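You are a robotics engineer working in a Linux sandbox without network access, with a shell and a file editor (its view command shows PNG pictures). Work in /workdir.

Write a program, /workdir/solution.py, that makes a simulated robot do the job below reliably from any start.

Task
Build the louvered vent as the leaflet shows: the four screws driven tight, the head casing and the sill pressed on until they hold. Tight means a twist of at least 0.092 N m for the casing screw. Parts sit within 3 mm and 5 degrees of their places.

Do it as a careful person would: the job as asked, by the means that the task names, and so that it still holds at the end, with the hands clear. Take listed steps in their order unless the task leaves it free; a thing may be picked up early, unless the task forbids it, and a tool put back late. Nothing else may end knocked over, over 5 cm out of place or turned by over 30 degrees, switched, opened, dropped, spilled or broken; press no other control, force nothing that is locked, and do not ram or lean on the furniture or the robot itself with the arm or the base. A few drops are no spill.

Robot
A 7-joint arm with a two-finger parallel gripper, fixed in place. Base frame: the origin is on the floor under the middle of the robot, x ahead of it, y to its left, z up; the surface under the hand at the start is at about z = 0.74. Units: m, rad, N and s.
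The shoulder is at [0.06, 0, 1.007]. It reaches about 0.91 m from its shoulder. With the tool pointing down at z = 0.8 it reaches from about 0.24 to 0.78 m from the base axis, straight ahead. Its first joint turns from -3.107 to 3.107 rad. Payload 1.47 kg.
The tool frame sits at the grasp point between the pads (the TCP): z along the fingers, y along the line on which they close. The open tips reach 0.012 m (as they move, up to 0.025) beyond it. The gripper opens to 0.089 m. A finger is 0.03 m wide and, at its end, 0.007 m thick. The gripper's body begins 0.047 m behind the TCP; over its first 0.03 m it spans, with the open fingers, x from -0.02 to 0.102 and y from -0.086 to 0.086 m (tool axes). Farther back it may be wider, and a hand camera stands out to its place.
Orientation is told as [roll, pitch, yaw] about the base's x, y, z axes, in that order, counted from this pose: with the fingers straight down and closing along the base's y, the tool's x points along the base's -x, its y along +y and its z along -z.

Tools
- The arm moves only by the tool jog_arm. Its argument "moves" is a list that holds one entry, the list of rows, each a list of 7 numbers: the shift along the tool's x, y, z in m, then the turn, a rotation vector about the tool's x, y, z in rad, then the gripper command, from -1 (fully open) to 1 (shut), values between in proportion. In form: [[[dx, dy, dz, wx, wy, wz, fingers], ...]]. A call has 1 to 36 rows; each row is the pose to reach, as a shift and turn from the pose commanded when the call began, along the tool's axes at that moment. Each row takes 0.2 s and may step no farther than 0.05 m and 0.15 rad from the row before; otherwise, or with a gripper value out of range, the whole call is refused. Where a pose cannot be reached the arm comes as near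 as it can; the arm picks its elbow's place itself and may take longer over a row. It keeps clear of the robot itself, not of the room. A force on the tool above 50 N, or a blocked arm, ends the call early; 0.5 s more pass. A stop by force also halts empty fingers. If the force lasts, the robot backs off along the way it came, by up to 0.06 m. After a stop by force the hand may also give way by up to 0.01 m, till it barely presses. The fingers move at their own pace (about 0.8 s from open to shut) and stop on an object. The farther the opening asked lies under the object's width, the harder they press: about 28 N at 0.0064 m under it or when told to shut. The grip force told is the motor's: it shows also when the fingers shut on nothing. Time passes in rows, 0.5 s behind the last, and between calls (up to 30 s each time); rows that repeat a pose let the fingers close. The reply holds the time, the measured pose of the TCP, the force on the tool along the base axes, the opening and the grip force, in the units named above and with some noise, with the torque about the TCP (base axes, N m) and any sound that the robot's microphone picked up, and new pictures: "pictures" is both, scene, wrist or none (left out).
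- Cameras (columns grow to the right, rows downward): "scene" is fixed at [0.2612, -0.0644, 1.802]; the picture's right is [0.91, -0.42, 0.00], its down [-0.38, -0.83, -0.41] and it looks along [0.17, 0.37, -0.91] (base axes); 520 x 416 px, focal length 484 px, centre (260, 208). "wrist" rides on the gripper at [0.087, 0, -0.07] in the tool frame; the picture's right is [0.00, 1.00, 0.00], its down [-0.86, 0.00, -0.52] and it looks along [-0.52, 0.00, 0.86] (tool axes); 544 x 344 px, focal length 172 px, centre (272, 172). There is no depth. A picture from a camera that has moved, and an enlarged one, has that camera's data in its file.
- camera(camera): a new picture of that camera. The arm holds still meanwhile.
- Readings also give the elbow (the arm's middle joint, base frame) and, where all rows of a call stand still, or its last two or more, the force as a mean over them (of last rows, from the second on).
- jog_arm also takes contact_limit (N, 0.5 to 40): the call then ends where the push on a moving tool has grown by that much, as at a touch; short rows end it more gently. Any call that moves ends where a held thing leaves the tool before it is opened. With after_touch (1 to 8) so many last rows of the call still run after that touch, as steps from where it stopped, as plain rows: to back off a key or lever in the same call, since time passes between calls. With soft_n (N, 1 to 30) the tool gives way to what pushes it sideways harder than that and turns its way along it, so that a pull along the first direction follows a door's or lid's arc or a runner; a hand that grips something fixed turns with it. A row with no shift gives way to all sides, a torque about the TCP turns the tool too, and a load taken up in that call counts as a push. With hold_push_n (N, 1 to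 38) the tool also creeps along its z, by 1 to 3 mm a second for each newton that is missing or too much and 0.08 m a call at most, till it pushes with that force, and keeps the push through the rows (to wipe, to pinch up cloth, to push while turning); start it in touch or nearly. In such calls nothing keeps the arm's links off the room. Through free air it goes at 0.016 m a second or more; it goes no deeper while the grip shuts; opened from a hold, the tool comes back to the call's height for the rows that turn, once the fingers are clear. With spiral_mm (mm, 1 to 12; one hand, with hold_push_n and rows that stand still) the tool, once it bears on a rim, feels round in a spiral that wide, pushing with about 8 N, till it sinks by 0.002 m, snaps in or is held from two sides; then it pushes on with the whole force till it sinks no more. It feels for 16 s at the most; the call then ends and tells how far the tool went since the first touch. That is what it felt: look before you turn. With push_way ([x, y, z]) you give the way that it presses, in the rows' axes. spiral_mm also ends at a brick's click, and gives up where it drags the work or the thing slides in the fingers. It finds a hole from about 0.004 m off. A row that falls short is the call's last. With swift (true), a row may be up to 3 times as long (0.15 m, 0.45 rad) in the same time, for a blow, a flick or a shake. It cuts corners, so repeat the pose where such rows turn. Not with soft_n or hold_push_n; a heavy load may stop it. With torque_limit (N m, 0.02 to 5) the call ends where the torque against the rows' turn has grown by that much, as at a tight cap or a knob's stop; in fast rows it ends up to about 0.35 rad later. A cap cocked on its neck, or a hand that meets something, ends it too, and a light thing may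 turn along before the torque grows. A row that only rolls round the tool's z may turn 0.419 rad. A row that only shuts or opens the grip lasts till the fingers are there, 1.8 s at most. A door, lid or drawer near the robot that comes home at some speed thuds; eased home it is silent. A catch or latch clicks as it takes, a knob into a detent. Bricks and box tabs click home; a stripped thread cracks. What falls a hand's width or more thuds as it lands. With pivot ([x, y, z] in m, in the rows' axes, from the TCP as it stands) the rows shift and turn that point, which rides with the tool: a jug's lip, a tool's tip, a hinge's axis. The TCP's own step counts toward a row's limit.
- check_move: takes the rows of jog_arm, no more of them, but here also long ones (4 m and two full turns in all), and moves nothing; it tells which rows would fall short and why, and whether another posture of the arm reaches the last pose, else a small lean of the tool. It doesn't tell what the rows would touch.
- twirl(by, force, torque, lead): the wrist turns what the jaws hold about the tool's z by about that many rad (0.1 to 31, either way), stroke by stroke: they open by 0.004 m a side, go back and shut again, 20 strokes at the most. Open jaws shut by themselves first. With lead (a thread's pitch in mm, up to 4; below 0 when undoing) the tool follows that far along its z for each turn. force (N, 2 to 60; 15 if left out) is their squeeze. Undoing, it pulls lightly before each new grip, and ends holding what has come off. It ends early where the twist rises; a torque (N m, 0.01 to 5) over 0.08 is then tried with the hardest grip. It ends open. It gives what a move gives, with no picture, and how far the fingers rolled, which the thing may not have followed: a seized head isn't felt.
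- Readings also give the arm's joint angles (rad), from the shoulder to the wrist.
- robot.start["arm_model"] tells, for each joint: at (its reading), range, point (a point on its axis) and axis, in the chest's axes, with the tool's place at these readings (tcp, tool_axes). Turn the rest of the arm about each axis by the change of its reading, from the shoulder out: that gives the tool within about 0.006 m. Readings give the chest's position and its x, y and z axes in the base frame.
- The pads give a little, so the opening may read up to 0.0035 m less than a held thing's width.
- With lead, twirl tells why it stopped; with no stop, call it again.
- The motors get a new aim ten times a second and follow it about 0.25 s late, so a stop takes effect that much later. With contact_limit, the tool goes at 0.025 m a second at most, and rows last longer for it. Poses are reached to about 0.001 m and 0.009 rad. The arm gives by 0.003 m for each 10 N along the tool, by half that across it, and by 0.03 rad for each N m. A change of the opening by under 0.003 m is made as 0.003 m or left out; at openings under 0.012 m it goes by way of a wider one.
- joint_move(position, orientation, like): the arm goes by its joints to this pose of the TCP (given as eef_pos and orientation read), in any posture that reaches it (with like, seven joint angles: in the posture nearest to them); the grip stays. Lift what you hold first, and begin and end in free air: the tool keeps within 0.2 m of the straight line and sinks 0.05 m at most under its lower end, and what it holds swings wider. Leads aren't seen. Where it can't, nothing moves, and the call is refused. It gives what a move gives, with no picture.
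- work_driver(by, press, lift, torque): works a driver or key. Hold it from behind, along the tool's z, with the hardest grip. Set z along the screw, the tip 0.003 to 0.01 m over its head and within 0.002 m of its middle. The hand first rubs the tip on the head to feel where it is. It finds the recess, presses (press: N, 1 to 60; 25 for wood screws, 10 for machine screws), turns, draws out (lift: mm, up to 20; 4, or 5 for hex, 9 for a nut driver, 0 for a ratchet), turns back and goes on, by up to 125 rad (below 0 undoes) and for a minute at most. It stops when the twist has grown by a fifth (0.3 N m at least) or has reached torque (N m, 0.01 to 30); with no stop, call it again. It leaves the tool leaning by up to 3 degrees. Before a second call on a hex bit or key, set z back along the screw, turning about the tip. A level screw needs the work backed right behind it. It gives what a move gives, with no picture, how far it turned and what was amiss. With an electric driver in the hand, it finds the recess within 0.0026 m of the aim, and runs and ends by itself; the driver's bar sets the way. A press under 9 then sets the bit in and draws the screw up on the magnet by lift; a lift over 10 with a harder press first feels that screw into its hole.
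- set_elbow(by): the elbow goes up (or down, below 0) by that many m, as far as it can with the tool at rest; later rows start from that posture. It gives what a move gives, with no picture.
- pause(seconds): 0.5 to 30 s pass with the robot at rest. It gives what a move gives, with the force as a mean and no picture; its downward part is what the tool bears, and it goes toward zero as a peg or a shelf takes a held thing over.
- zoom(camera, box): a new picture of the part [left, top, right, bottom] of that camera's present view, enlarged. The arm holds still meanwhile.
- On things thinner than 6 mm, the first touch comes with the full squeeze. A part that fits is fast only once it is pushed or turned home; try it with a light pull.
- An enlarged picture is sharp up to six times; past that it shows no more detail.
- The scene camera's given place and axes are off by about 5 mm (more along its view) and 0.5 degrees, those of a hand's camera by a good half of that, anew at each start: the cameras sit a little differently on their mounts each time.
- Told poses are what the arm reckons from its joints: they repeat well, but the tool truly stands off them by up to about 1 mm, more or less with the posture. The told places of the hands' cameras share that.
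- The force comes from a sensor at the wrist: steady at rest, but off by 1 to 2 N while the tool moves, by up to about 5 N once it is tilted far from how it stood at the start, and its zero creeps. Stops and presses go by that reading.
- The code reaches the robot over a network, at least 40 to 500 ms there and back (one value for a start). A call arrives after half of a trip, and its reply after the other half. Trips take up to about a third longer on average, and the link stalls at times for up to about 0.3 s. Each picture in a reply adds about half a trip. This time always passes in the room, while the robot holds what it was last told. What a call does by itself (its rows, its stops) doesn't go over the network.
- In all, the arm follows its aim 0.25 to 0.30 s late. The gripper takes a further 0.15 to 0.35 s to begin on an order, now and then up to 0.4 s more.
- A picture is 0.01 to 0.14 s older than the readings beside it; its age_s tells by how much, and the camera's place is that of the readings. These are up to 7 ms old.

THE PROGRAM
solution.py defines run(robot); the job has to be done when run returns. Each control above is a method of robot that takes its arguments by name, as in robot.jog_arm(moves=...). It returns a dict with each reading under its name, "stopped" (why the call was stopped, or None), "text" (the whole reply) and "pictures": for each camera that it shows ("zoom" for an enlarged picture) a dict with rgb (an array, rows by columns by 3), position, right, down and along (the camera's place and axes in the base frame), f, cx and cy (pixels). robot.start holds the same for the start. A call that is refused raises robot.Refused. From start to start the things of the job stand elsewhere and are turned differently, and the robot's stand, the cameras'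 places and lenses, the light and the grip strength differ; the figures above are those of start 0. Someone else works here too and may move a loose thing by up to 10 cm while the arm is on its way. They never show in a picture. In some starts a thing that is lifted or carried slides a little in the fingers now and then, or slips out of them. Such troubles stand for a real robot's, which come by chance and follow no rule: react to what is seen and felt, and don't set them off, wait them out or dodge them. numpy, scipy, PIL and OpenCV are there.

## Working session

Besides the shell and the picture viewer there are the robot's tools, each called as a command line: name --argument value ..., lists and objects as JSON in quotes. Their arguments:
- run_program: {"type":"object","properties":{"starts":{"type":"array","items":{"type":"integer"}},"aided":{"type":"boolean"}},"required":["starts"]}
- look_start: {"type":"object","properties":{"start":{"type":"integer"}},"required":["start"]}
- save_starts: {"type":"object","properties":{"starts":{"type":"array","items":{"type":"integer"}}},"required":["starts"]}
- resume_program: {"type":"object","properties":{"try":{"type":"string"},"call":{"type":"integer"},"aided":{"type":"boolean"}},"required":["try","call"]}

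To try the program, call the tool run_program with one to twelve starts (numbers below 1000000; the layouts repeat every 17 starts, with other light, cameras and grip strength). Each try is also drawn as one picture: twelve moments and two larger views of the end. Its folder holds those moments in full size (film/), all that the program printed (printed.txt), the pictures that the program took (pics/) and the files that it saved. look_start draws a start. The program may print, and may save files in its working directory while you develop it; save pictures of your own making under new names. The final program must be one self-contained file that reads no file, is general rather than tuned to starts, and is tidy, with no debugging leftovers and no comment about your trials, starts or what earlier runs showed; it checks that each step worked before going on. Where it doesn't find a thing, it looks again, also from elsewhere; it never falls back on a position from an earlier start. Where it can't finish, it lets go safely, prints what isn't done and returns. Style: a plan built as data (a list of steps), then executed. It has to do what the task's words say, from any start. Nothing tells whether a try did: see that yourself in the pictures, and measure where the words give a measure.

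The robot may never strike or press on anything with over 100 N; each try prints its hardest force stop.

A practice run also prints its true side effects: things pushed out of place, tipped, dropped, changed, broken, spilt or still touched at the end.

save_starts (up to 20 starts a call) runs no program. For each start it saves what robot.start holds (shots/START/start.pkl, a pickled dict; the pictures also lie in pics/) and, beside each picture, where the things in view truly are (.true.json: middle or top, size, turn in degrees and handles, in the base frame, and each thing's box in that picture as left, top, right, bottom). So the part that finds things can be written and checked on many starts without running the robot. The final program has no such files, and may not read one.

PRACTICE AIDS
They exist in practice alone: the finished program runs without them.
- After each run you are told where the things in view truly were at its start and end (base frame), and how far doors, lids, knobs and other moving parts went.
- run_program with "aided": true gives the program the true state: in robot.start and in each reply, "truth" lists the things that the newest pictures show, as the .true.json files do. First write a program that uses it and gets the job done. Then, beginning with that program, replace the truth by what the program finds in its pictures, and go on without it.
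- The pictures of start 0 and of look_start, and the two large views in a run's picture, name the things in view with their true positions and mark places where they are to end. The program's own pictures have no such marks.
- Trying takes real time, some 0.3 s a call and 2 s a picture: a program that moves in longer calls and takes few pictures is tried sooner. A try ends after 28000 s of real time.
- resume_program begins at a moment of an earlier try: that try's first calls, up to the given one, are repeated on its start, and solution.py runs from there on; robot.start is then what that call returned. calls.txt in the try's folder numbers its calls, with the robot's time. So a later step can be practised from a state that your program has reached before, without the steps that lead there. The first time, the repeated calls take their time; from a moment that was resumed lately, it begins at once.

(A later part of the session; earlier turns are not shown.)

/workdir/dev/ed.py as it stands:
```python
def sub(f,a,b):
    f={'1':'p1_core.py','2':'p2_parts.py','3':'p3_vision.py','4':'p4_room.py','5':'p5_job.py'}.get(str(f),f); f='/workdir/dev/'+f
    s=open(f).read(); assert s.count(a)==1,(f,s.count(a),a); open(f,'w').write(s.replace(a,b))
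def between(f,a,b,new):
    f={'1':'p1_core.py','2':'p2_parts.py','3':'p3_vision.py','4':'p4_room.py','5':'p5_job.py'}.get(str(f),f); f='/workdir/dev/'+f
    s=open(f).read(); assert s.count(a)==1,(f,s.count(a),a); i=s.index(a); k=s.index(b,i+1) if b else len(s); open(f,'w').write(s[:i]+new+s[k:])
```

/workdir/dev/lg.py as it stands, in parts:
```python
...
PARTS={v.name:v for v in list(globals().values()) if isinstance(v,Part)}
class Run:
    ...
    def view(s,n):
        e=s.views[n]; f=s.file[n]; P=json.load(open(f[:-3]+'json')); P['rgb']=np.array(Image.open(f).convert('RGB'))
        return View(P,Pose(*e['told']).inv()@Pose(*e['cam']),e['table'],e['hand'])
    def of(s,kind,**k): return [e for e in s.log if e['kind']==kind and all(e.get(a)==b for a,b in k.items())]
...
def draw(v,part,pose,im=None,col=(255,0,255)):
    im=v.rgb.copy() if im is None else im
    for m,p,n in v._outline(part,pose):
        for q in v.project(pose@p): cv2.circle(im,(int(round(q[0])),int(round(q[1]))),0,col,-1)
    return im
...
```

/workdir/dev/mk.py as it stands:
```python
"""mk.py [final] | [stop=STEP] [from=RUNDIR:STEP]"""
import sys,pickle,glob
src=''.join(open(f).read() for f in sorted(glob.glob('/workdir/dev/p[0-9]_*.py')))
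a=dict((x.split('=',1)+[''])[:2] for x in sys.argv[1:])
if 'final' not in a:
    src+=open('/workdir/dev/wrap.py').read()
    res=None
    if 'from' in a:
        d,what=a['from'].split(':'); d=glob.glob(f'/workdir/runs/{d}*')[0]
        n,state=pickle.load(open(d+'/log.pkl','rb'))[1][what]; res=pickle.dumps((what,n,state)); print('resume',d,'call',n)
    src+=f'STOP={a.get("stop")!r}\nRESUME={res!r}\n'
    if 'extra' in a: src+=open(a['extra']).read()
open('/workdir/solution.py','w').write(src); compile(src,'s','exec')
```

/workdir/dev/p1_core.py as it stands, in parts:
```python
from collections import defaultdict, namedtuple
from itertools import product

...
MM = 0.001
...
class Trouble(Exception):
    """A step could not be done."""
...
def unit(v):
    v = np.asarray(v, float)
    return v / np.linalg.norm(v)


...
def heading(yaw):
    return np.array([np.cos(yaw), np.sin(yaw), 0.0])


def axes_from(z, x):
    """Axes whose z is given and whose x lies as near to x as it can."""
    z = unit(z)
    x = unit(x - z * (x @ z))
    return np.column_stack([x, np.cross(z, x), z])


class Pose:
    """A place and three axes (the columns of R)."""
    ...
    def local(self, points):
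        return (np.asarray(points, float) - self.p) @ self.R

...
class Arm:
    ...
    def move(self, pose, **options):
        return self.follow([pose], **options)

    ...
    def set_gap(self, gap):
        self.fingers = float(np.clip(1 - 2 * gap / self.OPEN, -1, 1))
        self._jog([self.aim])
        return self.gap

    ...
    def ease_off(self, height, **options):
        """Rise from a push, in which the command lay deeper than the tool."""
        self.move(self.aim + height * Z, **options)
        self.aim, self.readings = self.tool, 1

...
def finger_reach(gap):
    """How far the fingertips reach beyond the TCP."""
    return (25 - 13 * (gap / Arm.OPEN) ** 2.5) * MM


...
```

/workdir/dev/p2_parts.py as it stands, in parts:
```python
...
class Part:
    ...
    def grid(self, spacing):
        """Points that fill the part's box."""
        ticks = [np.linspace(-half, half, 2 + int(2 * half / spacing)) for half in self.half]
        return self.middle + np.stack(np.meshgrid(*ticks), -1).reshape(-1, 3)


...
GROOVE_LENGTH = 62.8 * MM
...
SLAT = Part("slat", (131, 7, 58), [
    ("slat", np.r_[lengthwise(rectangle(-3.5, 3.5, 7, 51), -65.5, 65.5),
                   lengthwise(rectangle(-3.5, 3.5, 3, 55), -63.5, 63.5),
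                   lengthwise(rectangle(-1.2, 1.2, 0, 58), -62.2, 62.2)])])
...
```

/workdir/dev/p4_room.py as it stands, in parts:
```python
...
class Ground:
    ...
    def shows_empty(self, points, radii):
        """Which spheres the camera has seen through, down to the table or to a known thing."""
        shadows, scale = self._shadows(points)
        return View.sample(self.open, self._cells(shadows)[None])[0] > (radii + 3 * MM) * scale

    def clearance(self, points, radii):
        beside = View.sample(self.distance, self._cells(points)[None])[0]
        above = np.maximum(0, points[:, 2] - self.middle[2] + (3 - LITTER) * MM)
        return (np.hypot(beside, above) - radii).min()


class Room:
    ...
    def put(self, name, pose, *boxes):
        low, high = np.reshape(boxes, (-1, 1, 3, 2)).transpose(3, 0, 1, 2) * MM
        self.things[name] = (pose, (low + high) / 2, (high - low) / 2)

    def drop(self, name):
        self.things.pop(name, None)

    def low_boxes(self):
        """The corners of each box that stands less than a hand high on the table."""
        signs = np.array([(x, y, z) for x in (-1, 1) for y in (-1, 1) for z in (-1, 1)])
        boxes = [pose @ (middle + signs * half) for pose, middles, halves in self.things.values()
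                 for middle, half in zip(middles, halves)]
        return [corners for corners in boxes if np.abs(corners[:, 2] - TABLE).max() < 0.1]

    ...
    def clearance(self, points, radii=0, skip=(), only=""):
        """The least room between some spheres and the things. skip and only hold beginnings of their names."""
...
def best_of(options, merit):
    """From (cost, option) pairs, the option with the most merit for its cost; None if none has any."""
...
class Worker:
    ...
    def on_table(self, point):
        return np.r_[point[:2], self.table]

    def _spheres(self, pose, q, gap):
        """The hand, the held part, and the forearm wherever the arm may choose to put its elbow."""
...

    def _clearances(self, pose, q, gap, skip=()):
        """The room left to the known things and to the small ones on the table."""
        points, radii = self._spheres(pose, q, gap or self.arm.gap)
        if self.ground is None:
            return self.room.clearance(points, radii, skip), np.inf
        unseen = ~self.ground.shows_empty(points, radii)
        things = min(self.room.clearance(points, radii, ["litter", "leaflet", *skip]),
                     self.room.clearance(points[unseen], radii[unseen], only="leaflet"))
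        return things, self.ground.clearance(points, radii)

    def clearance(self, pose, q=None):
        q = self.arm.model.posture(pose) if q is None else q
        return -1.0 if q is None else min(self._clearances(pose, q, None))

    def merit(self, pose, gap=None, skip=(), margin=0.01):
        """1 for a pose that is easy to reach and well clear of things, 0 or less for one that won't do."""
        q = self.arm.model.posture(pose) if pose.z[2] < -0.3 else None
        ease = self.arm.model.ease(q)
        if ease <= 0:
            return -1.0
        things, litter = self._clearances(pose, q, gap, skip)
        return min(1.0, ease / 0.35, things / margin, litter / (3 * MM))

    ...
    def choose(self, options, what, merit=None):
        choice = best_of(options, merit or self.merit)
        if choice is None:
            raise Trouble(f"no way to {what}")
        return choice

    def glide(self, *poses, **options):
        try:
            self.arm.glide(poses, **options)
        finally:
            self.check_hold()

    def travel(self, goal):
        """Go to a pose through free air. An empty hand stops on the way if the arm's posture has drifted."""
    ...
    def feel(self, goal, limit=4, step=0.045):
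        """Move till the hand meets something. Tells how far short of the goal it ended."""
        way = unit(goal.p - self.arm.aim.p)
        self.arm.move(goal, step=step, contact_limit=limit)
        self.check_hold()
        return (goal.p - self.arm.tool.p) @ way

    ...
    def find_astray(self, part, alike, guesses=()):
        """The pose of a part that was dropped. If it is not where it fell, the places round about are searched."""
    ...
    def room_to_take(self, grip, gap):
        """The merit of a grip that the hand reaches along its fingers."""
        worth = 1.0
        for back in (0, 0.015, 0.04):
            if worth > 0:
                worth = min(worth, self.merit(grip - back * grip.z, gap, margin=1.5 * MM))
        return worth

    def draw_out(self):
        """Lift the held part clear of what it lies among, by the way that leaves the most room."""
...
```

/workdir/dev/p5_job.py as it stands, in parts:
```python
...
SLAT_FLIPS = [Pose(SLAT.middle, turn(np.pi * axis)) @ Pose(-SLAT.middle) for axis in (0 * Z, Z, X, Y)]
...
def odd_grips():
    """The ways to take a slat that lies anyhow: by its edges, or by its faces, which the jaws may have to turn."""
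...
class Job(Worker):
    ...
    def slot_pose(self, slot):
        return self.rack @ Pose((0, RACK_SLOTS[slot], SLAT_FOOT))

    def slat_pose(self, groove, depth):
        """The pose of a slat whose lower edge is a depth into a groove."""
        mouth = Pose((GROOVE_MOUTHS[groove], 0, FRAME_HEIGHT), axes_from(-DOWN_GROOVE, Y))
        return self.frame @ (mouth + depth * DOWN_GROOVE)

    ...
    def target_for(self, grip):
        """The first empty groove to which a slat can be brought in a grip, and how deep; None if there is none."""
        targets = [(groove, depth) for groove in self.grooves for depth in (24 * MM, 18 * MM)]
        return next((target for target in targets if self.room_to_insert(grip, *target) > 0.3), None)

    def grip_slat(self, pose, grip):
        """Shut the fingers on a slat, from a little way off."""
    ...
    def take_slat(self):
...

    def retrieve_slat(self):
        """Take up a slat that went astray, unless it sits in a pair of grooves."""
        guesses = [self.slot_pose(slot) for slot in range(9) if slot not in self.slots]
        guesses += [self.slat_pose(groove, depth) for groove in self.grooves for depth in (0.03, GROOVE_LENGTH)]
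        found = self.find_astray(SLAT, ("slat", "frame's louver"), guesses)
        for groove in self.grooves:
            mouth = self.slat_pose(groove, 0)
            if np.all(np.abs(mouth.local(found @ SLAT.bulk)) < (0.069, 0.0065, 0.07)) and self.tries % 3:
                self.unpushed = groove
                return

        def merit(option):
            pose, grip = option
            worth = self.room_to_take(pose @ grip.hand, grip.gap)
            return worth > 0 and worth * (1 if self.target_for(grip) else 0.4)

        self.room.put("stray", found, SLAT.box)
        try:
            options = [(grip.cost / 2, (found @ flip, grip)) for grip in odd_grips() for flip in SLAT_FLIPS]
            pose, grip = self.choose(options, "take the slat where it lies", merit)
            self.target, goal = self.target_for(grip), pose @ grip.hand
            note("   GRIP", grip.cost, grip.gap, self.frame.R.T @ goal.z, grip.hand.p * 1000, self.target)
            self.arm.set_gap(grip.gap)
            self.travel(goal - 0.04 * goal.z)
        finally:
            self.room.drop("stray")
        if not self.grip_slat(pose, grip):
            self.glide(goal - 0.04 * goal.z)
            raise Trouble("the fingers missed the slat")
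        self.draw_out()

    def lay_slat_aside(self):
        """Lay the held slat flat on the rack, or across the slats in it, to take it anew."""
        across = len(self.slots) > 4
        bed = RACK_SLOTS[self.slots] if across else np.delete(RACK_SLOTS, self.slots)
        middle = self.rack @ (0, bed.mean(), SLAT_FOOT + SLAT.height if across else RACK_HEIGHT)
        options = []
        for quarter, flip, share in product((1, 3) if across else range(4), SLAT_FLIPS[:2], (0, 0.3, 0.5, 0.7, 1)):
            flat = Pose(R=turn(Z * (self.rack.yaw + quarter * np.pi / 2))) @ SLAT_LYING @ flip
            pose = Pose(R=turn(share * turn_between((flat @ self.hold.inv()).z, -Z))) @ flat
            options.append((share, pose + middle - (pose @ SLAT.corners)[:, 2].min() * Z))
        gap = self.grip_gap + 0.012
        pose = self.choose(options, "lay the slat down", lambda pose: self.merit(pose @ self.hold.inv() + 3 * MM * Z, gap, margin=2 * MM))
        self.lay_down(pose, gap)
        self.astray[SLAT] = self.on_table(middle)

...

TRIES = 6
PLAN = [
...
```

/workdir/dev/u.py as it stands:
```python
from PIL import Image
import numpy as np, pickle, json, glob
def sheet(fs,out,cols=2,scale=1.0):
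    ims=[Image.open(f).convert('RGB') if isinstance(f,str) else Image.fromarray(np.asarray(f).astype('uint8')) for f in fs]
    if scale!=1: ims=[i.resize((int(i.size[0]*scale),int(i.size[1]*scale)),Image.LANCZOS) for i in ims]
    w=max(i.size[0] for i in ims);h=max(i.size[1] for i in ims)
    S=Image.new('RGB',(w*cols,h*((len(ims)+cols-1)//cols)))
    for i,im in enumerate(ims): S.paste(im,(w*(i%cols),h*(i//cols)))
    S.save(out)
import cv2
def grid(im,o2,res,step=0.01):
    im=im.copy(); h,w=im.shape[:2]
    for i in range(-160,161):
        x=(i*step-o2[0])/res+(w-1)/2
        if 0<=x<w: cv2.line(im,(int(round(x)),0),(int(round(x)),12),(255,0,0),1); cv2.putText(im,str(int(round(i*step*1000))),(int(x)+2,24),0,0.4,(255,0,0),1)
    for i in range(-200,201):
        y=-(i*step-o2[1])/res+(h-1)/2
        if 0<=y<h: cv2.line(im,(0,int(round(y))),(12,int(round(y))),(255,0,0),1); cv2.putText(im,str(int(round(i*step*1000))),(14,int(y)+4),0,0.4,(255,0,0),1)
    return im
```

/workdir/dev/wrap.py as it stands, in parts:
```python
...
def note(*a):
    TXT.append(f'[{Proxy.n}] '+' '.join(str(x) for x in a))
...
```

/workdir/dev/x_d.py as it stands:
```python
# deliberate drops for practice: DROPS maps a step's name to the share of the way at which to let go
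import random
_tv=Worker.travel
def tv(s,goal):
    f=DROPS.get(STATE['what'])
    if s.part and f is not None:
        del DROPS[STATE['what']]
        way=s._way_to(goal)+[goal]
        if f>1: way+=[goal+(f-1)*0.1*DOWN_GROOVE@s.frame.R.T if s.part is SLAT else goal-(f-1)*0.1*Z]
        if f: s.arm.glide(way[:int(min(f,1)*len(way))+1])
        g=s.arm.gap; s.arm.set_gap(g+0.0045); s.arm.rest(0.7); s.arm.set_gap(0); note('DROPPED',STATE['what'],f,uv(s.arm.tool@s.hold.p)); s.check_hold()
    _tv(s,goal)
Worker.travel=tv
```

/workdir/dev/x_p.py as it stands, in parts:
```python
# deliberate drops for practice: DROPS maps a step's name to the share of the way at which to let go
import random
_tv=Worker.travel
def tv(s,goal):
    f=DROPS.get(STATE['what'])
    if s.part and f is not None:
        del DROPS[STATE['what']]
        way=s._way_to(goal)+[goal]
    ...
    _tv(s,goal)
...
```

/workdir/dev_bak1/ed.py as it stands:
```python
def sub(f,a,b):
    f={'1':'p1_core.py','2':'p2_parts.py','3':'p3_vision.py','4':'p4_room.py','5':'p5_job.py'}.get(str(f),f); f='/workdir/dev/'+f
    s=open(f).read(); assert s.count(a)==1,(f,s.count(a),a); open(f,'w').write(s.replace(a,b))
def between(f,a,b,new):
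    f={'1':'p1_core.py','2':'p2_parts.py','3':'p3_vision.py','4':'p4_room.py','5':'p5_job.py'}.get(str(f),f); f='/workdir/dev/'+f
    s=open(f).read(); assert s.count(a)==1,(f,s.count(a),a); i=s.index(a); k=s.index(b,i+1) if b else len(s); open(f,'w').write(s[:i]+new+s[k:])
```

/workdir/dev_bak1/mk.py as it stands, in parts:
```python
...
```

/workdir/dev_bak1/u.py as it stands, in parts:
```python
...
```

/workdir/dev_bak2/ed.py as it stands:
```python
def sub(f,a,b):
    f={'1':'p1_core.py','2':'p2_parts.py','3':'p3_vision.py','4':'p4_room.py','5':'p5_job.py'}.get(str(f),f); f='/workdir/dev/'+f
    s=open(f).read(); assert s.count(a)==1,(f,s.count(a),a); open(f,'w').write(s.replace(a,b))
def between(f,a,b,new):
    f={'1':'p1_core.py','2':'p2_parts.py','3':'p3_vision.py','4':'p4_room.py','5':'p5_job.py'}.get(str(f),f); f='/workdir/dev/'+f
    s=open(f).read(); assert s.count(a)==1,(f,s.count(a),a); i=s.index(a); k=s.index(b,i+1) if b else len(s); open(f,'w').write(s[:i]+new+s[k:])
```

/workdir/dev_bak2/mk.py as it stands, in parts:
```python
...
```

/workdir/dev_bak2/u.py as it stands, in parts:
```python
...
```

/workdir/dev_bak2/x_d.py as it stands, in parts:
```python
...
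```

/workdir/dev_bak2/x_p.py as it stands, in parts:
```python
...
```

```bash
cd /workdir/dev && for r in 046_start10 046_start11; do grep -E "==|GRIP|draw out|TRUTH|shut |feel|PRINT" /workdir/runs/$r/log.txt | sed -e 's/ q \[.*//' -e 's/ tcp.*//' | cut -c1-130 | sed -n '5,75p' | awk '{ if ($2=="feel") printf "(%s) ", $4; else print }'; done; python3 - <<'E'
__name__='x'; exec(open('/workdir/dev/lg.py').read())
ims=[]
for name in ('046_start10','046_start11'):
    r=Run(name); F=r.of('fallen'); seen=set()
    for e in F:
        st=r.views[e['n']]['step']
        if st in seen: continue
        seen.add(st); ims.append(draw(r.view(e['n']),SLAT,Pose(*e['pose']),col=(0,255,255)))
sheet(ims,'/workdir/pics/a.png',3,0.75)
E
```

```text
[45] == slat 1 t 59.8
(-0.3) [50]    shut slat True 7.1 tool z [-34.   0. -94.]
[51]    TRUTH shut slat d(tool) [ 1.5 -0.  -0.1] tilt 0 exp 0 dyaw -0 gap 7.1
[55] PRINT slat 1: the slat slipped out of the fingers
[68]    GRIP 0.0 0.016 [-0.   0.1 -1. ] [ 0.  0. 59.] (1, 0.024)
(-0.3) [72]    shut slat True 7.1 tool z [  -0.    9. -100.]
[73]    TRUTH shut slat d(tool) [-0.8  0.2 -3.6] tilt 3 exp 5 dyaw -0 gap 7.1
[73]    draw out [0. 0. 4.] 0.2533699321461415
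(4.9) (79.5) [79]    TRUTH refit slat d(tool) [-1.3  1.  -1.9] tilt 45 exp 45 dyaw -0 gap 6.8
(-0.5) (6.6) [87] == slat 2 t 154.7
(-0.2) [92]    shut slat True 7.1 tool z [-34.  -0. -94.]
[93]    TRUTH shut slat d(tool) [ 1.9 -0.5 -0.4] tilt 0 exp 0 dyaw -0 gap 7.1
[98] PRINT slat 2: the slat slipped out of the fingers
[111]    GRIP 0.37 0.016 [ 0.4  0.6 -0.7] [58.7 -0.  58.8] (2, 0.018000000000000002)
(-0.2) [115]    shut slat True 7.1 tool z [ 35.  64. -69.]
[116]    TRUTH shut slat d(tool) [-0.8  0.2  0.3] tilt 43 exp 43 dyaw 0 gap 7.1
[116]    draw out [-0.1 11.  14.2] 1.0
(-0.5) (-0.3) [121]    TRUTH refit slat d(tool) [-0.3 -1.1  0.1] tilt 45 exp 45 dyaw 1 gap 6.8
(-0.7) (5.6) [130] == measure the frame again t 264.4
[135] == slat 3 t 267.0
(-0.5) [140]    shut slat True 6.8 tool z [-34.  -0. -94.]
[141]    TRUTH shut slat d(tool) [ 1.5  0.  -0.5] tilt 0 exp 0 dyaw -0 gap 6.8
[146] PRINT slat 3: the slat slipped out of the fingers
[159]    GRIP 0.815 0.06502369792476596 [ 0.3  0.  -0.9] [38.  10.3 33.6] (4, 0.018000000000000002)
(0.4) [163]    shut slat True 56.8 tool z [ 34.   5. -94.]
[164]    TRUTH shut slat d(tool) [-0.3 -2.1  0.8] tilt 90 exp 89 dyaw -2 gap 56.8
[164]    draw out [-3.   2.5 18.5] 1.0
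(0.3) (-0.1) [168]    TRUTH refit slat d(tool) [0.1 0.7 0. ] tilt 135 exp 45 dyaw -0 gap 56.8
(-0.5) (5.8) [177] == slat 4 t 374.8
(-0.2) [182]    shut slat True 6.8 tool z [-34.   0. -94.]
[183]    TRUTH shut slat d(tool) [ 1.6  0.3 -0.3] tilt 0 exp 0 dyaw -0 gap 6.8
[188] PRINT slat 4: the slat slipped out of the fingers
[201]    GRIP 0.925 0.06502369792476596 [ 0.  -0.4 -0.9] [13.9 13.6 34.5] (6, 0.018000000000000002)
(0.5) [205]    shut slat True 56.4 tool z [  4. -42. -91.]
[206]    TRUTH shut slat d(tool) [-1.   1.9 -0.8] tilt 90 exp 90 dyaw 37 gap 56.4
[206]    draw out [ 0.   0.1 19. ] 1.0
(-0.3) (-0.6) [210]    TRUTH refit slat d(tool) [-0.2 -0.1 -1.1] tilt 41 exp 45 dyaw 1 gap 55.8
(0.1) (6.0) [219] == slat 5 t 477.9
(0.3) [224]    shut slat True 7.1 tool z [-34.  -0. -94.]
[225]    TRUTH shut slat d(tool) [ 0.3 -0.2 -0.1] tilt 0 exp 0 dyaw -0 gap 7.1
[230] PRINT slat 5: the slat slipped out of the fingers
[243]    GRIP 1.095 0.06502369792476596 [ 0.1 -0.1 -1. ] [-47.9  13.6  34.5] (8, 0.018000000000000002)
(-0.5) [247]    shut slat True 56.1 tool z [  9.  -7. -99.]
[248]    TRUTH shut slat d(tool) [-0.2  2.4  1.7] tilt 74 exp 75 dyaw 36 gap 56.1
[248]    draw out [ 15.5 -22.   17.2] 0.7130519559012051
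[47] == slat 1 t 48.4
(-0.5) [52]    shut slat True 6.7 tool z [-34.  -0. -94.]
[53]    TRUTH shut slat d(tool) [ 1.2 -0.2 -0.5] tilt 0 exp 0 dyaw -0 gap 6.7
[57] PRINT slat 1: the slat slipped out of the fingers
[70]    GRIP 0.1 0.016 [ 0.   0.3 -0.9] [20.  0. 59.] (1, 0.024)
(0.6) [75]    shut slat False 15.1 tool z [  1.  31. -95.]
[76] PRINT slat 1: the fingers missed the slat
[89]    GRIP 0.0 0.016 [ 0. -0. -1.] [ 0.  0. 59.] (1, 0.024)
(-0.1) [93]    shut slat True 6.7 tool z [   1.   -1. -100.]
[94]    TRUTH shut slat d(tool) [-0.2  0.5 -1.3] tilt 0 exp 1 dyaw 0 gap 6.7
[94]    draw out [0. 0. 4.] 0.5264617613868724
(0.2) (-0.6) [98]    TRUTH refit slat d(tool) [-0.3  0.4 -0.9] tilt 45 exp 45 dyaw -0 gap 6.7
(0.0) (5.6) [106] == slat 2 t 195.7
(-0.3) [111]    shut slat True 7.2 tool z [-34.  -0. -94.]
[112]    TRUTH shut slat d(tool) [ 1.2 -0.4 -0.6] tilt 0 exp 0 dyaw -0 gap 7.2
[117] PRINT slat 2: the slat slipped out of the fingers
[131]    GRIP 0.54 0.026000000000000002 [ 0.3  0.4 -0.9] [42.7  4.4 58. ] (2, 0.024)
(-0.3) [135]    shut slat True 7.2 tool z [ 35.  39. -85.]
[136]    TRUTH shut slat d(tool) [-2.8  0.5 -4.6] tilt 26 exp 25 dyaw 0 gap 7.2
[136]    draw out [ -0.2 -12.2  31.4] 0.6771133950529009
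(0.1) (-0.3) [141]    TRUTH refit slat d(tool) [-2.2 -0.4 -4.4] tilt 45 exp 45 dyaw 1 gap 6.7
(-0.2) (5.5) [150] == measure the frame again t 307.8
[155] == slat 3 t 310.6
(-0.8) [160]    shut slat True 7.2 tool z [-34.  -0. -94.]
[161]    TRUTH shut slat d(tool) [ 1.   0.1 -0.2] tilt 0 exp 0 dyaw 0 gap 7.2
[166] PRINT slat 3: the slat slipped out of the fingers
[179] PRINT slat 3: no way to take the slat where it lies
[194] PRINT slat 3: no way to take the slat where it lies
[209] PRINT slat 3: no way to take the slat where it lies
[224] PRINT slat 3: no way to take the slat where it lies
[239] PRINT slat 3: no way to take the slat where it lies
[240] PRINT Not done: slat 3 and the steps after it
```

View /workdir/pics/a.png

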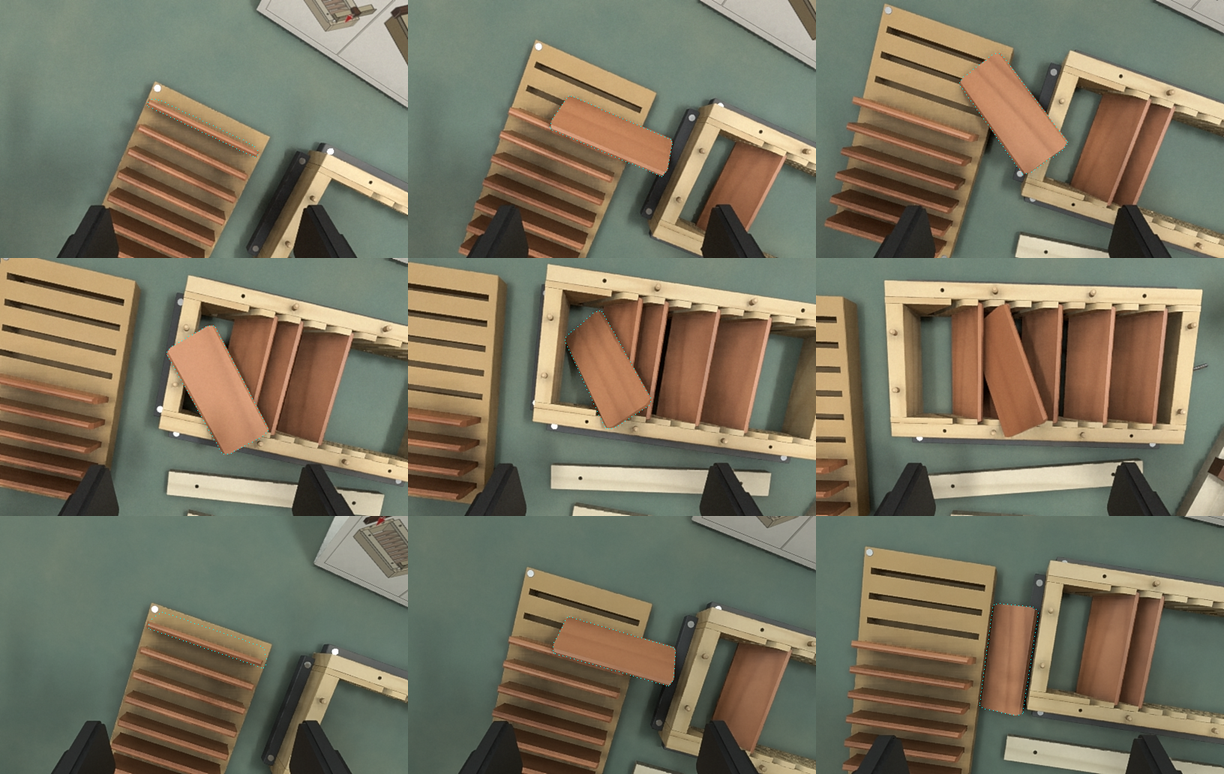

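```bash
cd /workdir/dev && cat > e_.py <<'E'
from ed import *
between(4,'    def _clearances(self','    def clearance(self, pose','''    def room_for(self, points, radii, skip=()):
        """The room that some spheres leave to the known things, and to the small ones on the table."""
        if self.ground is None:
            return self.room.clearance(points, radii, skip), np.inf
        unseen = ~self.ground.shows_empty(points, radii)
        things = min(self.room.clearance(points, radii, ["litter", "leaflet", *skip]),
                     self.room.clearance(points, np.where(unseen, radii, -1), only="leaflet"))
        return things, self.ground.clearance(points, radii)

''')
sub(4,"min(self._clearances(pose, q, None))","min(self.room_for(*self._spheres(pose, q, self.arm.gap)))")
sub(4,"self._clearances(pose, q, gap, skip)","self.room_for(*self._spheres(pose, q, gap or self.arm.gap), skip)")
between(5,'    def retrieve_slat(self):','    def lay_slat_aside','''    def retrieve_slat(self):
        """Find a slat that went astray and take it up, unless it sits in a pair of grooves."""
        slots = {slot: self.slot_pose(slot) for slot in range(9) if slot not in self.slots}
        grooves = [self.slat_pose(groove, depth) for groove in self.grooves for depth in (0.03, GROOVE_LENGTH)]
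        for _ in range(4):
            found = self.find_astray(SLAT, ("slat", "frame's louver"), [*slots.values(), *grooves])
            for slot, pose in slots.items():
                if np.all(np.abs(pose.local(found @ SLAT.middle) - SLAT.middle) < 7 * MM) and self.tries % 3:
                    self.slots.insert(0, slot)
                    return self.take_slat()
            for groove in self.grooves:
                spread = np.abs(self.slat_pose(groove, 0).local(found @ SLAT.bulk))
                if np.all(spread < (0.069, 0.0065, 0.07)) and self.tries % 3:
                    self.unpushed = groove
                    return None
            if self.take_stray_slat(found):
                return self.draw_out()
            self.drag_slat(found if found.y[2] > 0 else found @ SLAT_FLIPS[1])
        raise Trouble("the slat does not come to lie where it can be taken")

    def take_stray_slat(self, found):
        """Take a slat as it lies, if possible so that it can be put in at once. Tells whether there was a way."""
        def merit(option):
            pose, grip = option
            worth = self.room_to_take(pose @ grip.hand, grip.gap)
            return worth > 0 and worth * (1 if self.target_for(grip) else 0.4)

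        with self.room.having("stray", found, SLAT.box):
            choice = best_of([(grip.cost / 2, (found @ flip, grip)) for grip in odd_grips() for flip in SLAT_FLIPS], merit)
            if choice is None:
                return False
            pose, grip = choice
            self.target, goal = self.target_for(grip), pose @ grip.hand
            note("   GRIP", grip.cost, grip.gap, self.frame.R.T @ goal.z, grip.hand.p * 1000, self.target)
            self.arm.set_gap(grip.gap)
            self.travel(goal - 0.04 * goal.z)
        if not self.grip_slat(pose, grip):
            self.glide(goal - 0.04 * goal.z)
            raise Trouble("the fingers missed the slat")
        return True

    def drag_slat(self, pose):
        """Slide a slat to where it lies more freely, with the fingertips on its upper face."""
        body = pose @ SLAT.grid(6 * MM)
        sides = pose @ (np.array([(x, 0, z) for x in range(-50, 51, 25) for z in (-9, 67)]) * MM)
        least = np.minimum(self.room_for(body, 0), 0) - 2 * MM

        def merit(option):
            touch, shift = option
            if any(np.any(self.room_for(body + share * shift, 0) < least) for share in np.linspace(0.2, 1, 5)):
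                return -1.0
            freedom = np.mean([np.clip(min(self.room_for(side[None] + shift, 0, ["table"])) / 0.01, 0.1, 1) for side in sides])
            return freedom * min(self.merit(touch + share * shift, MM, margin=2 * MM) for share in (0, 0.5, 1))

        options = []
        for way, far, back, turned in product((X, -X, Z, -Z), (0.03, 0.055, 0.085), (0, 0.3), np.arange(4) * np.pi / 2):
            point = pose @ (SLAT.middle + SLAT.half * (Y - back * way))
            down = unit(pose.y + Z)
            R = axes_from(-down, heading(pose.yaw + turned))
            touch = Pose(point + (finger_reach(0) + 3 * MM) * down, R)
            options.append((far + 0.1 * (0.3 - back) + 0.05 * abs(np.sin(turned)), (touch, far * pose.R @ way)))
        touch, shift = self.choose(options, "take or shift the slat", merit)
        note("   DRAG", self.frame.R.T @ shift * 1000, merit((touch, shift)))
        self.arm.set_gap(0)
        with self.room.having("stray", pose, SLAT.box):
            self.travel(touch - 0.03 * touch.z)
        self.feel(touch + 8 * MM * touch.z, 2, 3 * MM)
        self.arm.move(self.arm.aim + shift, step=4 * MM, hold_push_n=4, push_way=(touch.R.T @ -pose.y).tolist())
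        self.arm.ease_off(0.04)
        self.astray[SLAT] = self.on_table(pose @ SLAT.middle + shift)

''')
sub(4,'''    def low_boxes(self):''','''    @contextmanager
    def having(self, name, pose, *boxes):
        """Count a thing in for a while."""
        self.put(name, pose, *boxes)
        try:
            yield
        finally:
            self.drop(name)

    def low_boxes(self):''')
sub(1,'from itertools','from contextlib import contextmanager\nfrom itertools')
sub('mk.py',"d,what=a['from'].split(':');","d,what,*stp=a['from'].split(':');")
sub('mk.py',"pickle.dumps((what,n,state))","pickle.dumps(((stp or [what])[0],n,state))")
E
python3 e_.py; python3 mk.py "from=046_start11:@166:slat 3" "stop=slat 4"
```

```text
resume /workdir/runs/046_start11 call 166
```

resume_program --try "046_start11" --call 166 --aided true

```text
start 11: the program ran to its end; ended at 833 s after 191 calls; force stops 0; side effects: vent slat6 is still touched; picture: runs/047_start11/film.png
truly, at the start (base frame, m): louver slat middle [0.161, 0.373, 0.774], turned 45.0 degrees; louver slat middle [0.181, 0.393, 0.774], turned 45.0 degrees; louver slat middle [0.201, 0.413, 0.774], turned 45.0 degrees; louver slat middle [0.221, 0.433, 0.774], turned 45.0 degrees; louver slat middle [0.24, 0.453, 0.774], turned 45.0 degrees; louver slat middle [0.26, 0.472, 0.774], turned 45.0 degrees; louver slat middle [0.28, 0.492, 0.774], turned 45.0 degrees; louver slat middle [0.3, 0.512, 0.774], turned 45.0 degrees; louver slat middle [0.32, 0.532, 0.774], turned 45.0 degrees; side casing middle [0.321, 0.152, 0.746], turned -50.0 degrees; side casing middle [0.369, 0.213, 0.746], turned -45.0 degrees; head casing middle [0.598, 0.023, 0.755], turned -43.0 degrees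; dark sill middle [0.669, -0.022, 0.753], turned -31.0 degrees; vent frame middle [0.499, 0.286, 0.769], turned -45.0 degrees
truly, at the end (base frame, m): louver slat middle [0.161, 0.373, 0.774], turned 45.0 degrees; louver slat middle [0.181, 0.393, 0.774], turned 45.0 degrees; louver slat middle [0.201, 0.412, 0.774], turned 45.0 degrees; louver slat middle [0.221, 0.432, 0.774], turned 45.0 degrees; louver slat middle [0.241, 0.452, 0.774], turned 45.0 degrees; louver slat middle [0.26, 0.472, 0.774], turned 45.0 degrees; louver slat middle [0.211, 0.427, 0.92], turned 82.0 degrees; louver slat middle [0.459, 0.327, 0.767], turned 135.0 degrees; louver slat middle [0.439, 0.347, 0.767], turned -45.0 degrees; side casing middle [0.321, 0.152, 0.746], turned -50.0 degrees; side casing middle [0.369, 0.213, 0.746], turned -45.0 degrees; head casing middle [0.598, 0.023, 0.755], turned -43.0 degrees; dark sill middle [0.669, -0.022, 0.753], turned -31.0 degrees; casing screw middle [0.526, 0.089, 0.743], turned 165.0 degrees; vent frame middle [0.498, 0.287, 0.769], turned -45.0 degrees
[227] slat 3: the slat cannot be put in as it is held
[253] slat 3: the slat cannot be put in as it is held
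[280] slat 3: the slat cannot be put in as it is held
[307] slat 3: the slat cannot be put in as it is held
[331] slat 3: the slat cannot be put in as it is held
[356] slat 3: the slat cannot be put in as it is held
[357] Not done: slat 3 and the steps after it
```

```bash
cd /workdir/dev && cat > vv.sh <<'E'
#!/bin/bash
# vv.sh RUN [N]: short log
grep -E "==|GRIP|DRAG|SURVEY|draw out|TRUTH|shut |feel|PRINT|hold_push" /workdir/runs/$1/log.txt | sed -e 's/ q \[.*//' -e 's/ tcp.*//' -e 's/ \[\[.*//' -e 's/\(\.[0-9][0-9][0-9]\)[0-9]*/\1/g' | cut -c1-${W:-130} | sed -n "${2:-1,60}p" | awk '{ if ($2=="feel") printf "(%s) ", $4; else print }'
E
chmod +x vv.sh; ./vv.sh 047_start11 1,42; cat > fl.py <<'E'
__name__='x'; exec(open('/workdir/dev/lg.py').read())
ims=[]
for name in sys.argv[2:]:
    r=Run(name)
    for e in r.of('fallen')[:int(sys.argv[1])]:
        im=draw(r.view(e['n']),PARTS[e['part']],Pose(*e['pose']),col=(0,255,255)); cv2.putText(im,f"{name} {e['n']}",(4,16),0,0.5,(255,255,0),1); ims.append(im)
sheet(ims,'/workdir/pics/a.png',3,0.7)
E
python3 fl.py 6 047_start11
```

```text
[166] == slat 3 t None
[178]    SURVEY slat 0.464 0.996 [-196.2  -31.1   14.1]
[178]    DRAG [ 0.3 85.  -0.7] 0.28
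(3.6) [182]     jog_arm {'hold_push_n': 4} stop:  [] F [-2.2, -1.3, 5.6] M [0.03, -0.06, 0.01] gap 0.0 z 0.780
[195]    SURVEY slat 0.549 0.879 [-196.7   45.4   13. ]
[195]    GRIP 1.095 0.065 [ 0.1  0.3 -0.9] [60.1 13.6 34.5] None
(0.0) [200]    shut slat True 55.9 tool z [  8.  33. -94.]
[201]    TRUTH shut slat d(tool) [-0.1  2.3  1. ] tilt 68 exp 70 dyaw -1 gap 55.9
[201]    draw out [0. 0. 4.] 0.320
(0.2) (-0.9) [206]    TRUTH refit slat d(tool) [-1.  -0.2  1. ] tilt 81 exp 83 dyaw 44 gap 55.9
(6.5) [220]    SURVEY slat 0.539 0.629 [-302.2 -105.3   66.3]
[220]    GRIP 0.325 0.067 [ 0. -0. -1.] [ 0. 18. 29.] None
(-0.1) [224]    shut slat True 58.0 tool z [   3.   -1. -100.]
[225]    TRUTH shut slat d(tool) [-0.7  0.1  1.3] tilt 90 exp 89 dyaw -29 gap 58.0
[225]    draw out [-0.3  0.1 19. ] 1.0
(-0.4) (-0.2) [227] PRINT slat 3: the slat cannot be put in as it is held
[231]    TRUTH refit slat d(tool) [-1.2 -0.4  1. ] tilt 89 exp 90 dyaw -19 gap 58.0
(4.6) [245]    SURVEY slat 0.559 0.812 [-301.2 -105.    66.5]
[245]    GRIP 0.325 0.067 [ 0. -0. -1.] [ 0. 18. 29.] None
(-0.7) [250]    shut slat True 58.0 tool z [   3.   -0. -100.]
[251]    TRUTH shut slat d(tool) [ 1.2 -0.5  2.1] tilt 90 exp 92 dyaw -10 gap 58.0
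[251]    draw out [-0.4  0.1 19. ] 1.0
(0.0) (-0.4) [253] PRINT slat 3: the slat cannot be put in as it is held
[256]    TRUTH refit slat d(tool) [0.7 0.1 1.9] tilt 92 exp 90 dyaw -13 gap 58.0
(5.6) [272]    SURVEY slat 0.520 0.401 [-299.9 -105.3   66.4]
[272]    GRIP 0.325 0.067 [ 0. -0. -1.] [ 0. 18. 29.] None
(-0.8) [277]    shut slat True 58.0 tool z [   3.    0. -100.]
[278]    TRUTH shut slat d(tool) [2.1 0.2 1.8] tilt 90 exp 92 dyaw 38 gap 58.0
```

View /workdir/pics/a.png

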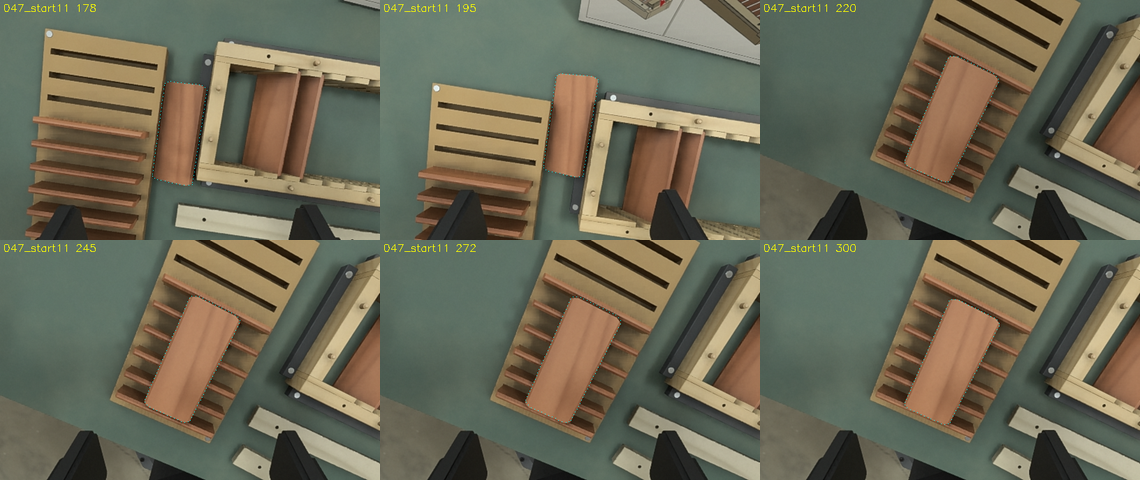

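```bash
cd /workdir/dev && cat > e_.py <<'E'
from ed import *
sub(4,'''        if self.ground is None:
            return self.room.clearance(points, radii, skip), np.inf''','''        if self.ground is None or "litter" in skip:
            return self.room.clearance(points, radii, skip), np.inf''')
sub(5,'TRIES = 6','TRIES = 8')
E
python3 e_.py; cat x_d.py > x_p.py; echo 'DROPS={"slat 4":0.45,"slat 5":0.6,"slat 6":0.75,"slat 7":0.9,"slat 8":0.2,"slat 9":0.5}' >> x_p.py; python3 mk.py extra=x_p.py "from=046_start11:@166:slat 3" "stop=measure the frame once more"
```

```text
resume /workdir/runs/046_start11 call 166
```

resume_program --try "046_start11" --call 166 --aided true

```text
start 11: the program ran to its end; ended at 1429 s after 460 calls; force stops 0; side effects: none; picture: runs/048_start11/film.png
truly, at the start (base frame, m): louver slat middle [0.161, 0.373, 0.774], turned 45.0 degrees; louver slat middle [0.181, 0.393, 0.774], turned 45.0 degrees; louver slat middle [0.201, 0.413, 0.774], turned 45.0 degrees; louver slat middle [0.221, 0.433, 0.774], turned 45.0 degrees; louver slat middle [0.24, 0.453, 0.774], turned 45.0 degrees; louver slat middle [0.26, 0.472, 0.774], turned 45.0 degrees; louver slat middle [0.28, 0.492, 0.774], turned 45.0 degrees; louver slat middle [0.3, 0.512, 0.774], turned 45.0 degrees; louver slat middle [0.32, 0.532, 0.774], turned 45.0 degrees; side casing middle [0.321, 0.152, 0.746], turned -50.0 degrees; side casing middle [0.369, 0.213, 0.746], turned -45.0 degrees; head casing middle [0.598, 0.023, 0.755], turned -43.0 degrees; dark sill middle [0.669, -0.022, 0.753], turned -31.0 degrees; vent frame middle [0.499, 0.286, 0.769], turned -45.0 degrees
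truly, at the end (base frame, m): louver slat middle [0.161, 0.373, 0.774], turned 45.0 degrees; louver slat middle [0.182, 0.392, 0.774], turned 45.0 degrees; louver slat middle [0.522, 0.256, 0.775], turned 115.0 degrees; louver slat middle [0.577, 0.208, 0.767], turned 135.0 degrees; louver slat middle [0.478, 0.307, 0.767], turned -45.0 degrees; louver slat middle [0.498, 0.287, 0.767], turned 135.0 degrees; louver slat middle [0.538, 0.248, 0.767], turned -45.0 degrees; louver slat middle [0.459, 0.327, 0.767], turned 135.0 degrees; louver slat middle [0.439, 0.347, 0.767], turned -45.0 degrees; side casing middle [0.321, 0.152, 0.746], turned -50.0 degrees; side casing middle [0.369, 0.213, 0.746], turned -45.0 degrees; head casing middle [0.598, 0.023, 0.755], turned -43.0 degrees; dark sill middle [0.669, -0.022, 0.753], turned -31.0 degrees; vent leaflet middle [0.7, 0.477, 0.873], turned -46.0 degrees; electric cross screwdriver middle [0.8, 0.137, 0.899], turned -30.0 degrees; way bar (green end pushed in: it drives in; red: o middle [0.798, 0.133, 0.848], slid to 0.005 (shut -0.005, open 0.005)
truly, parts that move: electric cross screwdriver shaft turns from 0 (shut) to 360 (open) degrees: -0 at the start, -0 to -0 on the way, -0 at the end; way bar (green end pushed in: it drives in; red: o slides from -5 (shut) to 5 (open) mm: 5 at the start, 5 to 5 on the way, 5 at the end
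[268] slat 4: the slat slipped out of the fingers
[310] slat 5: the slat slipped out of the fingers
[328] slat 5: the fingers missed the slat
[344] slat 5: the fingers missed the slat
[389] slat 6: the slat slipped out of the fingers
[439] slat 7: the slat slipped out of the fingers
[475] slat 7: the fingers missed the slat
[491] slat 7: no way to take or shift the slat
[533] slat 7: no way to take or shift the slat
[550] slat 7: no way to take or shift the slat
[568] slat 7: no way to take or shift the slat
[608] slat 7: no way to take or shift the slat
[625] slat 7: no way to take or shift the slat
[626] Not done: slat 7 and the steps after it
```

```bash
cd /workdir/dev && cat x_d.py > x_p.py; echo 'DROPS={"slat 7":0.9,"slat 8":0.1,"slat 9":0.5}' >> x_p.py; python3 mk.py extra=x_p.py "from=046_start10:@273:slat 6" "stop=measure the frame once more"
```

```text
resume /workdir/runs/046_start10 call 273
```

resume_program --try "046_start10" --call 273 --aided true

```text
start 10: the program ran to its end; ended at 1021 s after 163 calls; force stops 0; side effects: none; picture: runs/049_start10/film.png
truly, at the start (base frame, m): louver slat middle [0.126, 0.479, 0.774], turned 45.0 degrees; louver slat middle [0.146, 0.499, 0.774], turned 45.0 degrees; louver slat middle [0.166, 0.519, 0.774], turned 45.0 degrees; louver slat middle [0.185, 0.539, 0.774], turned 45.0 degrees; louver slat middle [0.205, 0.559, 0.774], turned 45.0 degrees; louver slat middle [0.225, 0.578, 0.774], turned 45.0 degrees; louver slat middle [0.245, 0.598, 0.774], turned 45.0 degrees; louver slat middle [0.265, 0.618, 0.774], turned 45.0 degrees; louver slat middle [0.284, 0.638, 0.774], turned 45.0 degrees; side casing middle [0.333, 0.217, 0.746], turned -48.0 degrees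; side casing middle [0.36, 0.293, 0.746], turned -39.0 degrees; head casing middle [0.551, 0.13, 0.755], turned -66.0 degrees; dark sill middle [0.629, 0.05, 0.753], turned -49.0 degrees; vent frame middle [0.463, 0.392, 0.769], turned -45.0 degrees
truly, at the end (base frame, m): louver slat middle [0.126, 0.479, 0.774], turned 45.0 degrees; louver slat middle [0.146, 0.499, 0.774], turned 45.0 degrees; louver slat middle [0.166, 0.519, 0.774], turned 45.0 degrees; louver slat middle [0.431, 0.413, 0.795], turned -46.0 degrees; louver slat middle [0.542, 0.314, 0.767], turned -45.0 degrees; louver slat middle [0.502, 0.353, 0.767], turned -45.0 degrees; louver slat middle [0.463, 0.393, 0.767], turned -45.0 degrees; louver slat middle [0.423, 0.433, 0.767], turned 135.0 degrees; louver slat middle [0.403, 0.453, 0.767], turned -45.0 degrees; side casing middle [0.333, 0.217, 0.746], turned -48.0 degrees; side casing middle [0.36, 0.293, 0.746], turned -39.0 degrees; head casing middle [0.551, 0.13, 0.755], turned -66.0 degrees; dark sill middle [0.629, 0.05, 0.753], turned -49.0 degrees; casing screw middle [0.72, -0.023, 0.743], turned -36.0 degrees; casing screw middle [0.751, -0.07, 0.743], turned 24.0 degrees; vent leaflet middle [0.607, 0.658, 0.873], turned -48.0 degrees
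[298] slat 6: no way to take or shift the slat
[337] slat 6: no way to take or shift the slat
[356] slat 6: no way to take or shift the slat
[374] slat 6: no way to take or shift the slat
[391] slat 6: no way to take or shift the slat
[409] slat 6: no way to take or shift the slat
[414] slat 6: it found no way there; nothing moved
[434] slat 6: no way to take or shift the slat
[435] Not done: slat 6 and the steps after it
```

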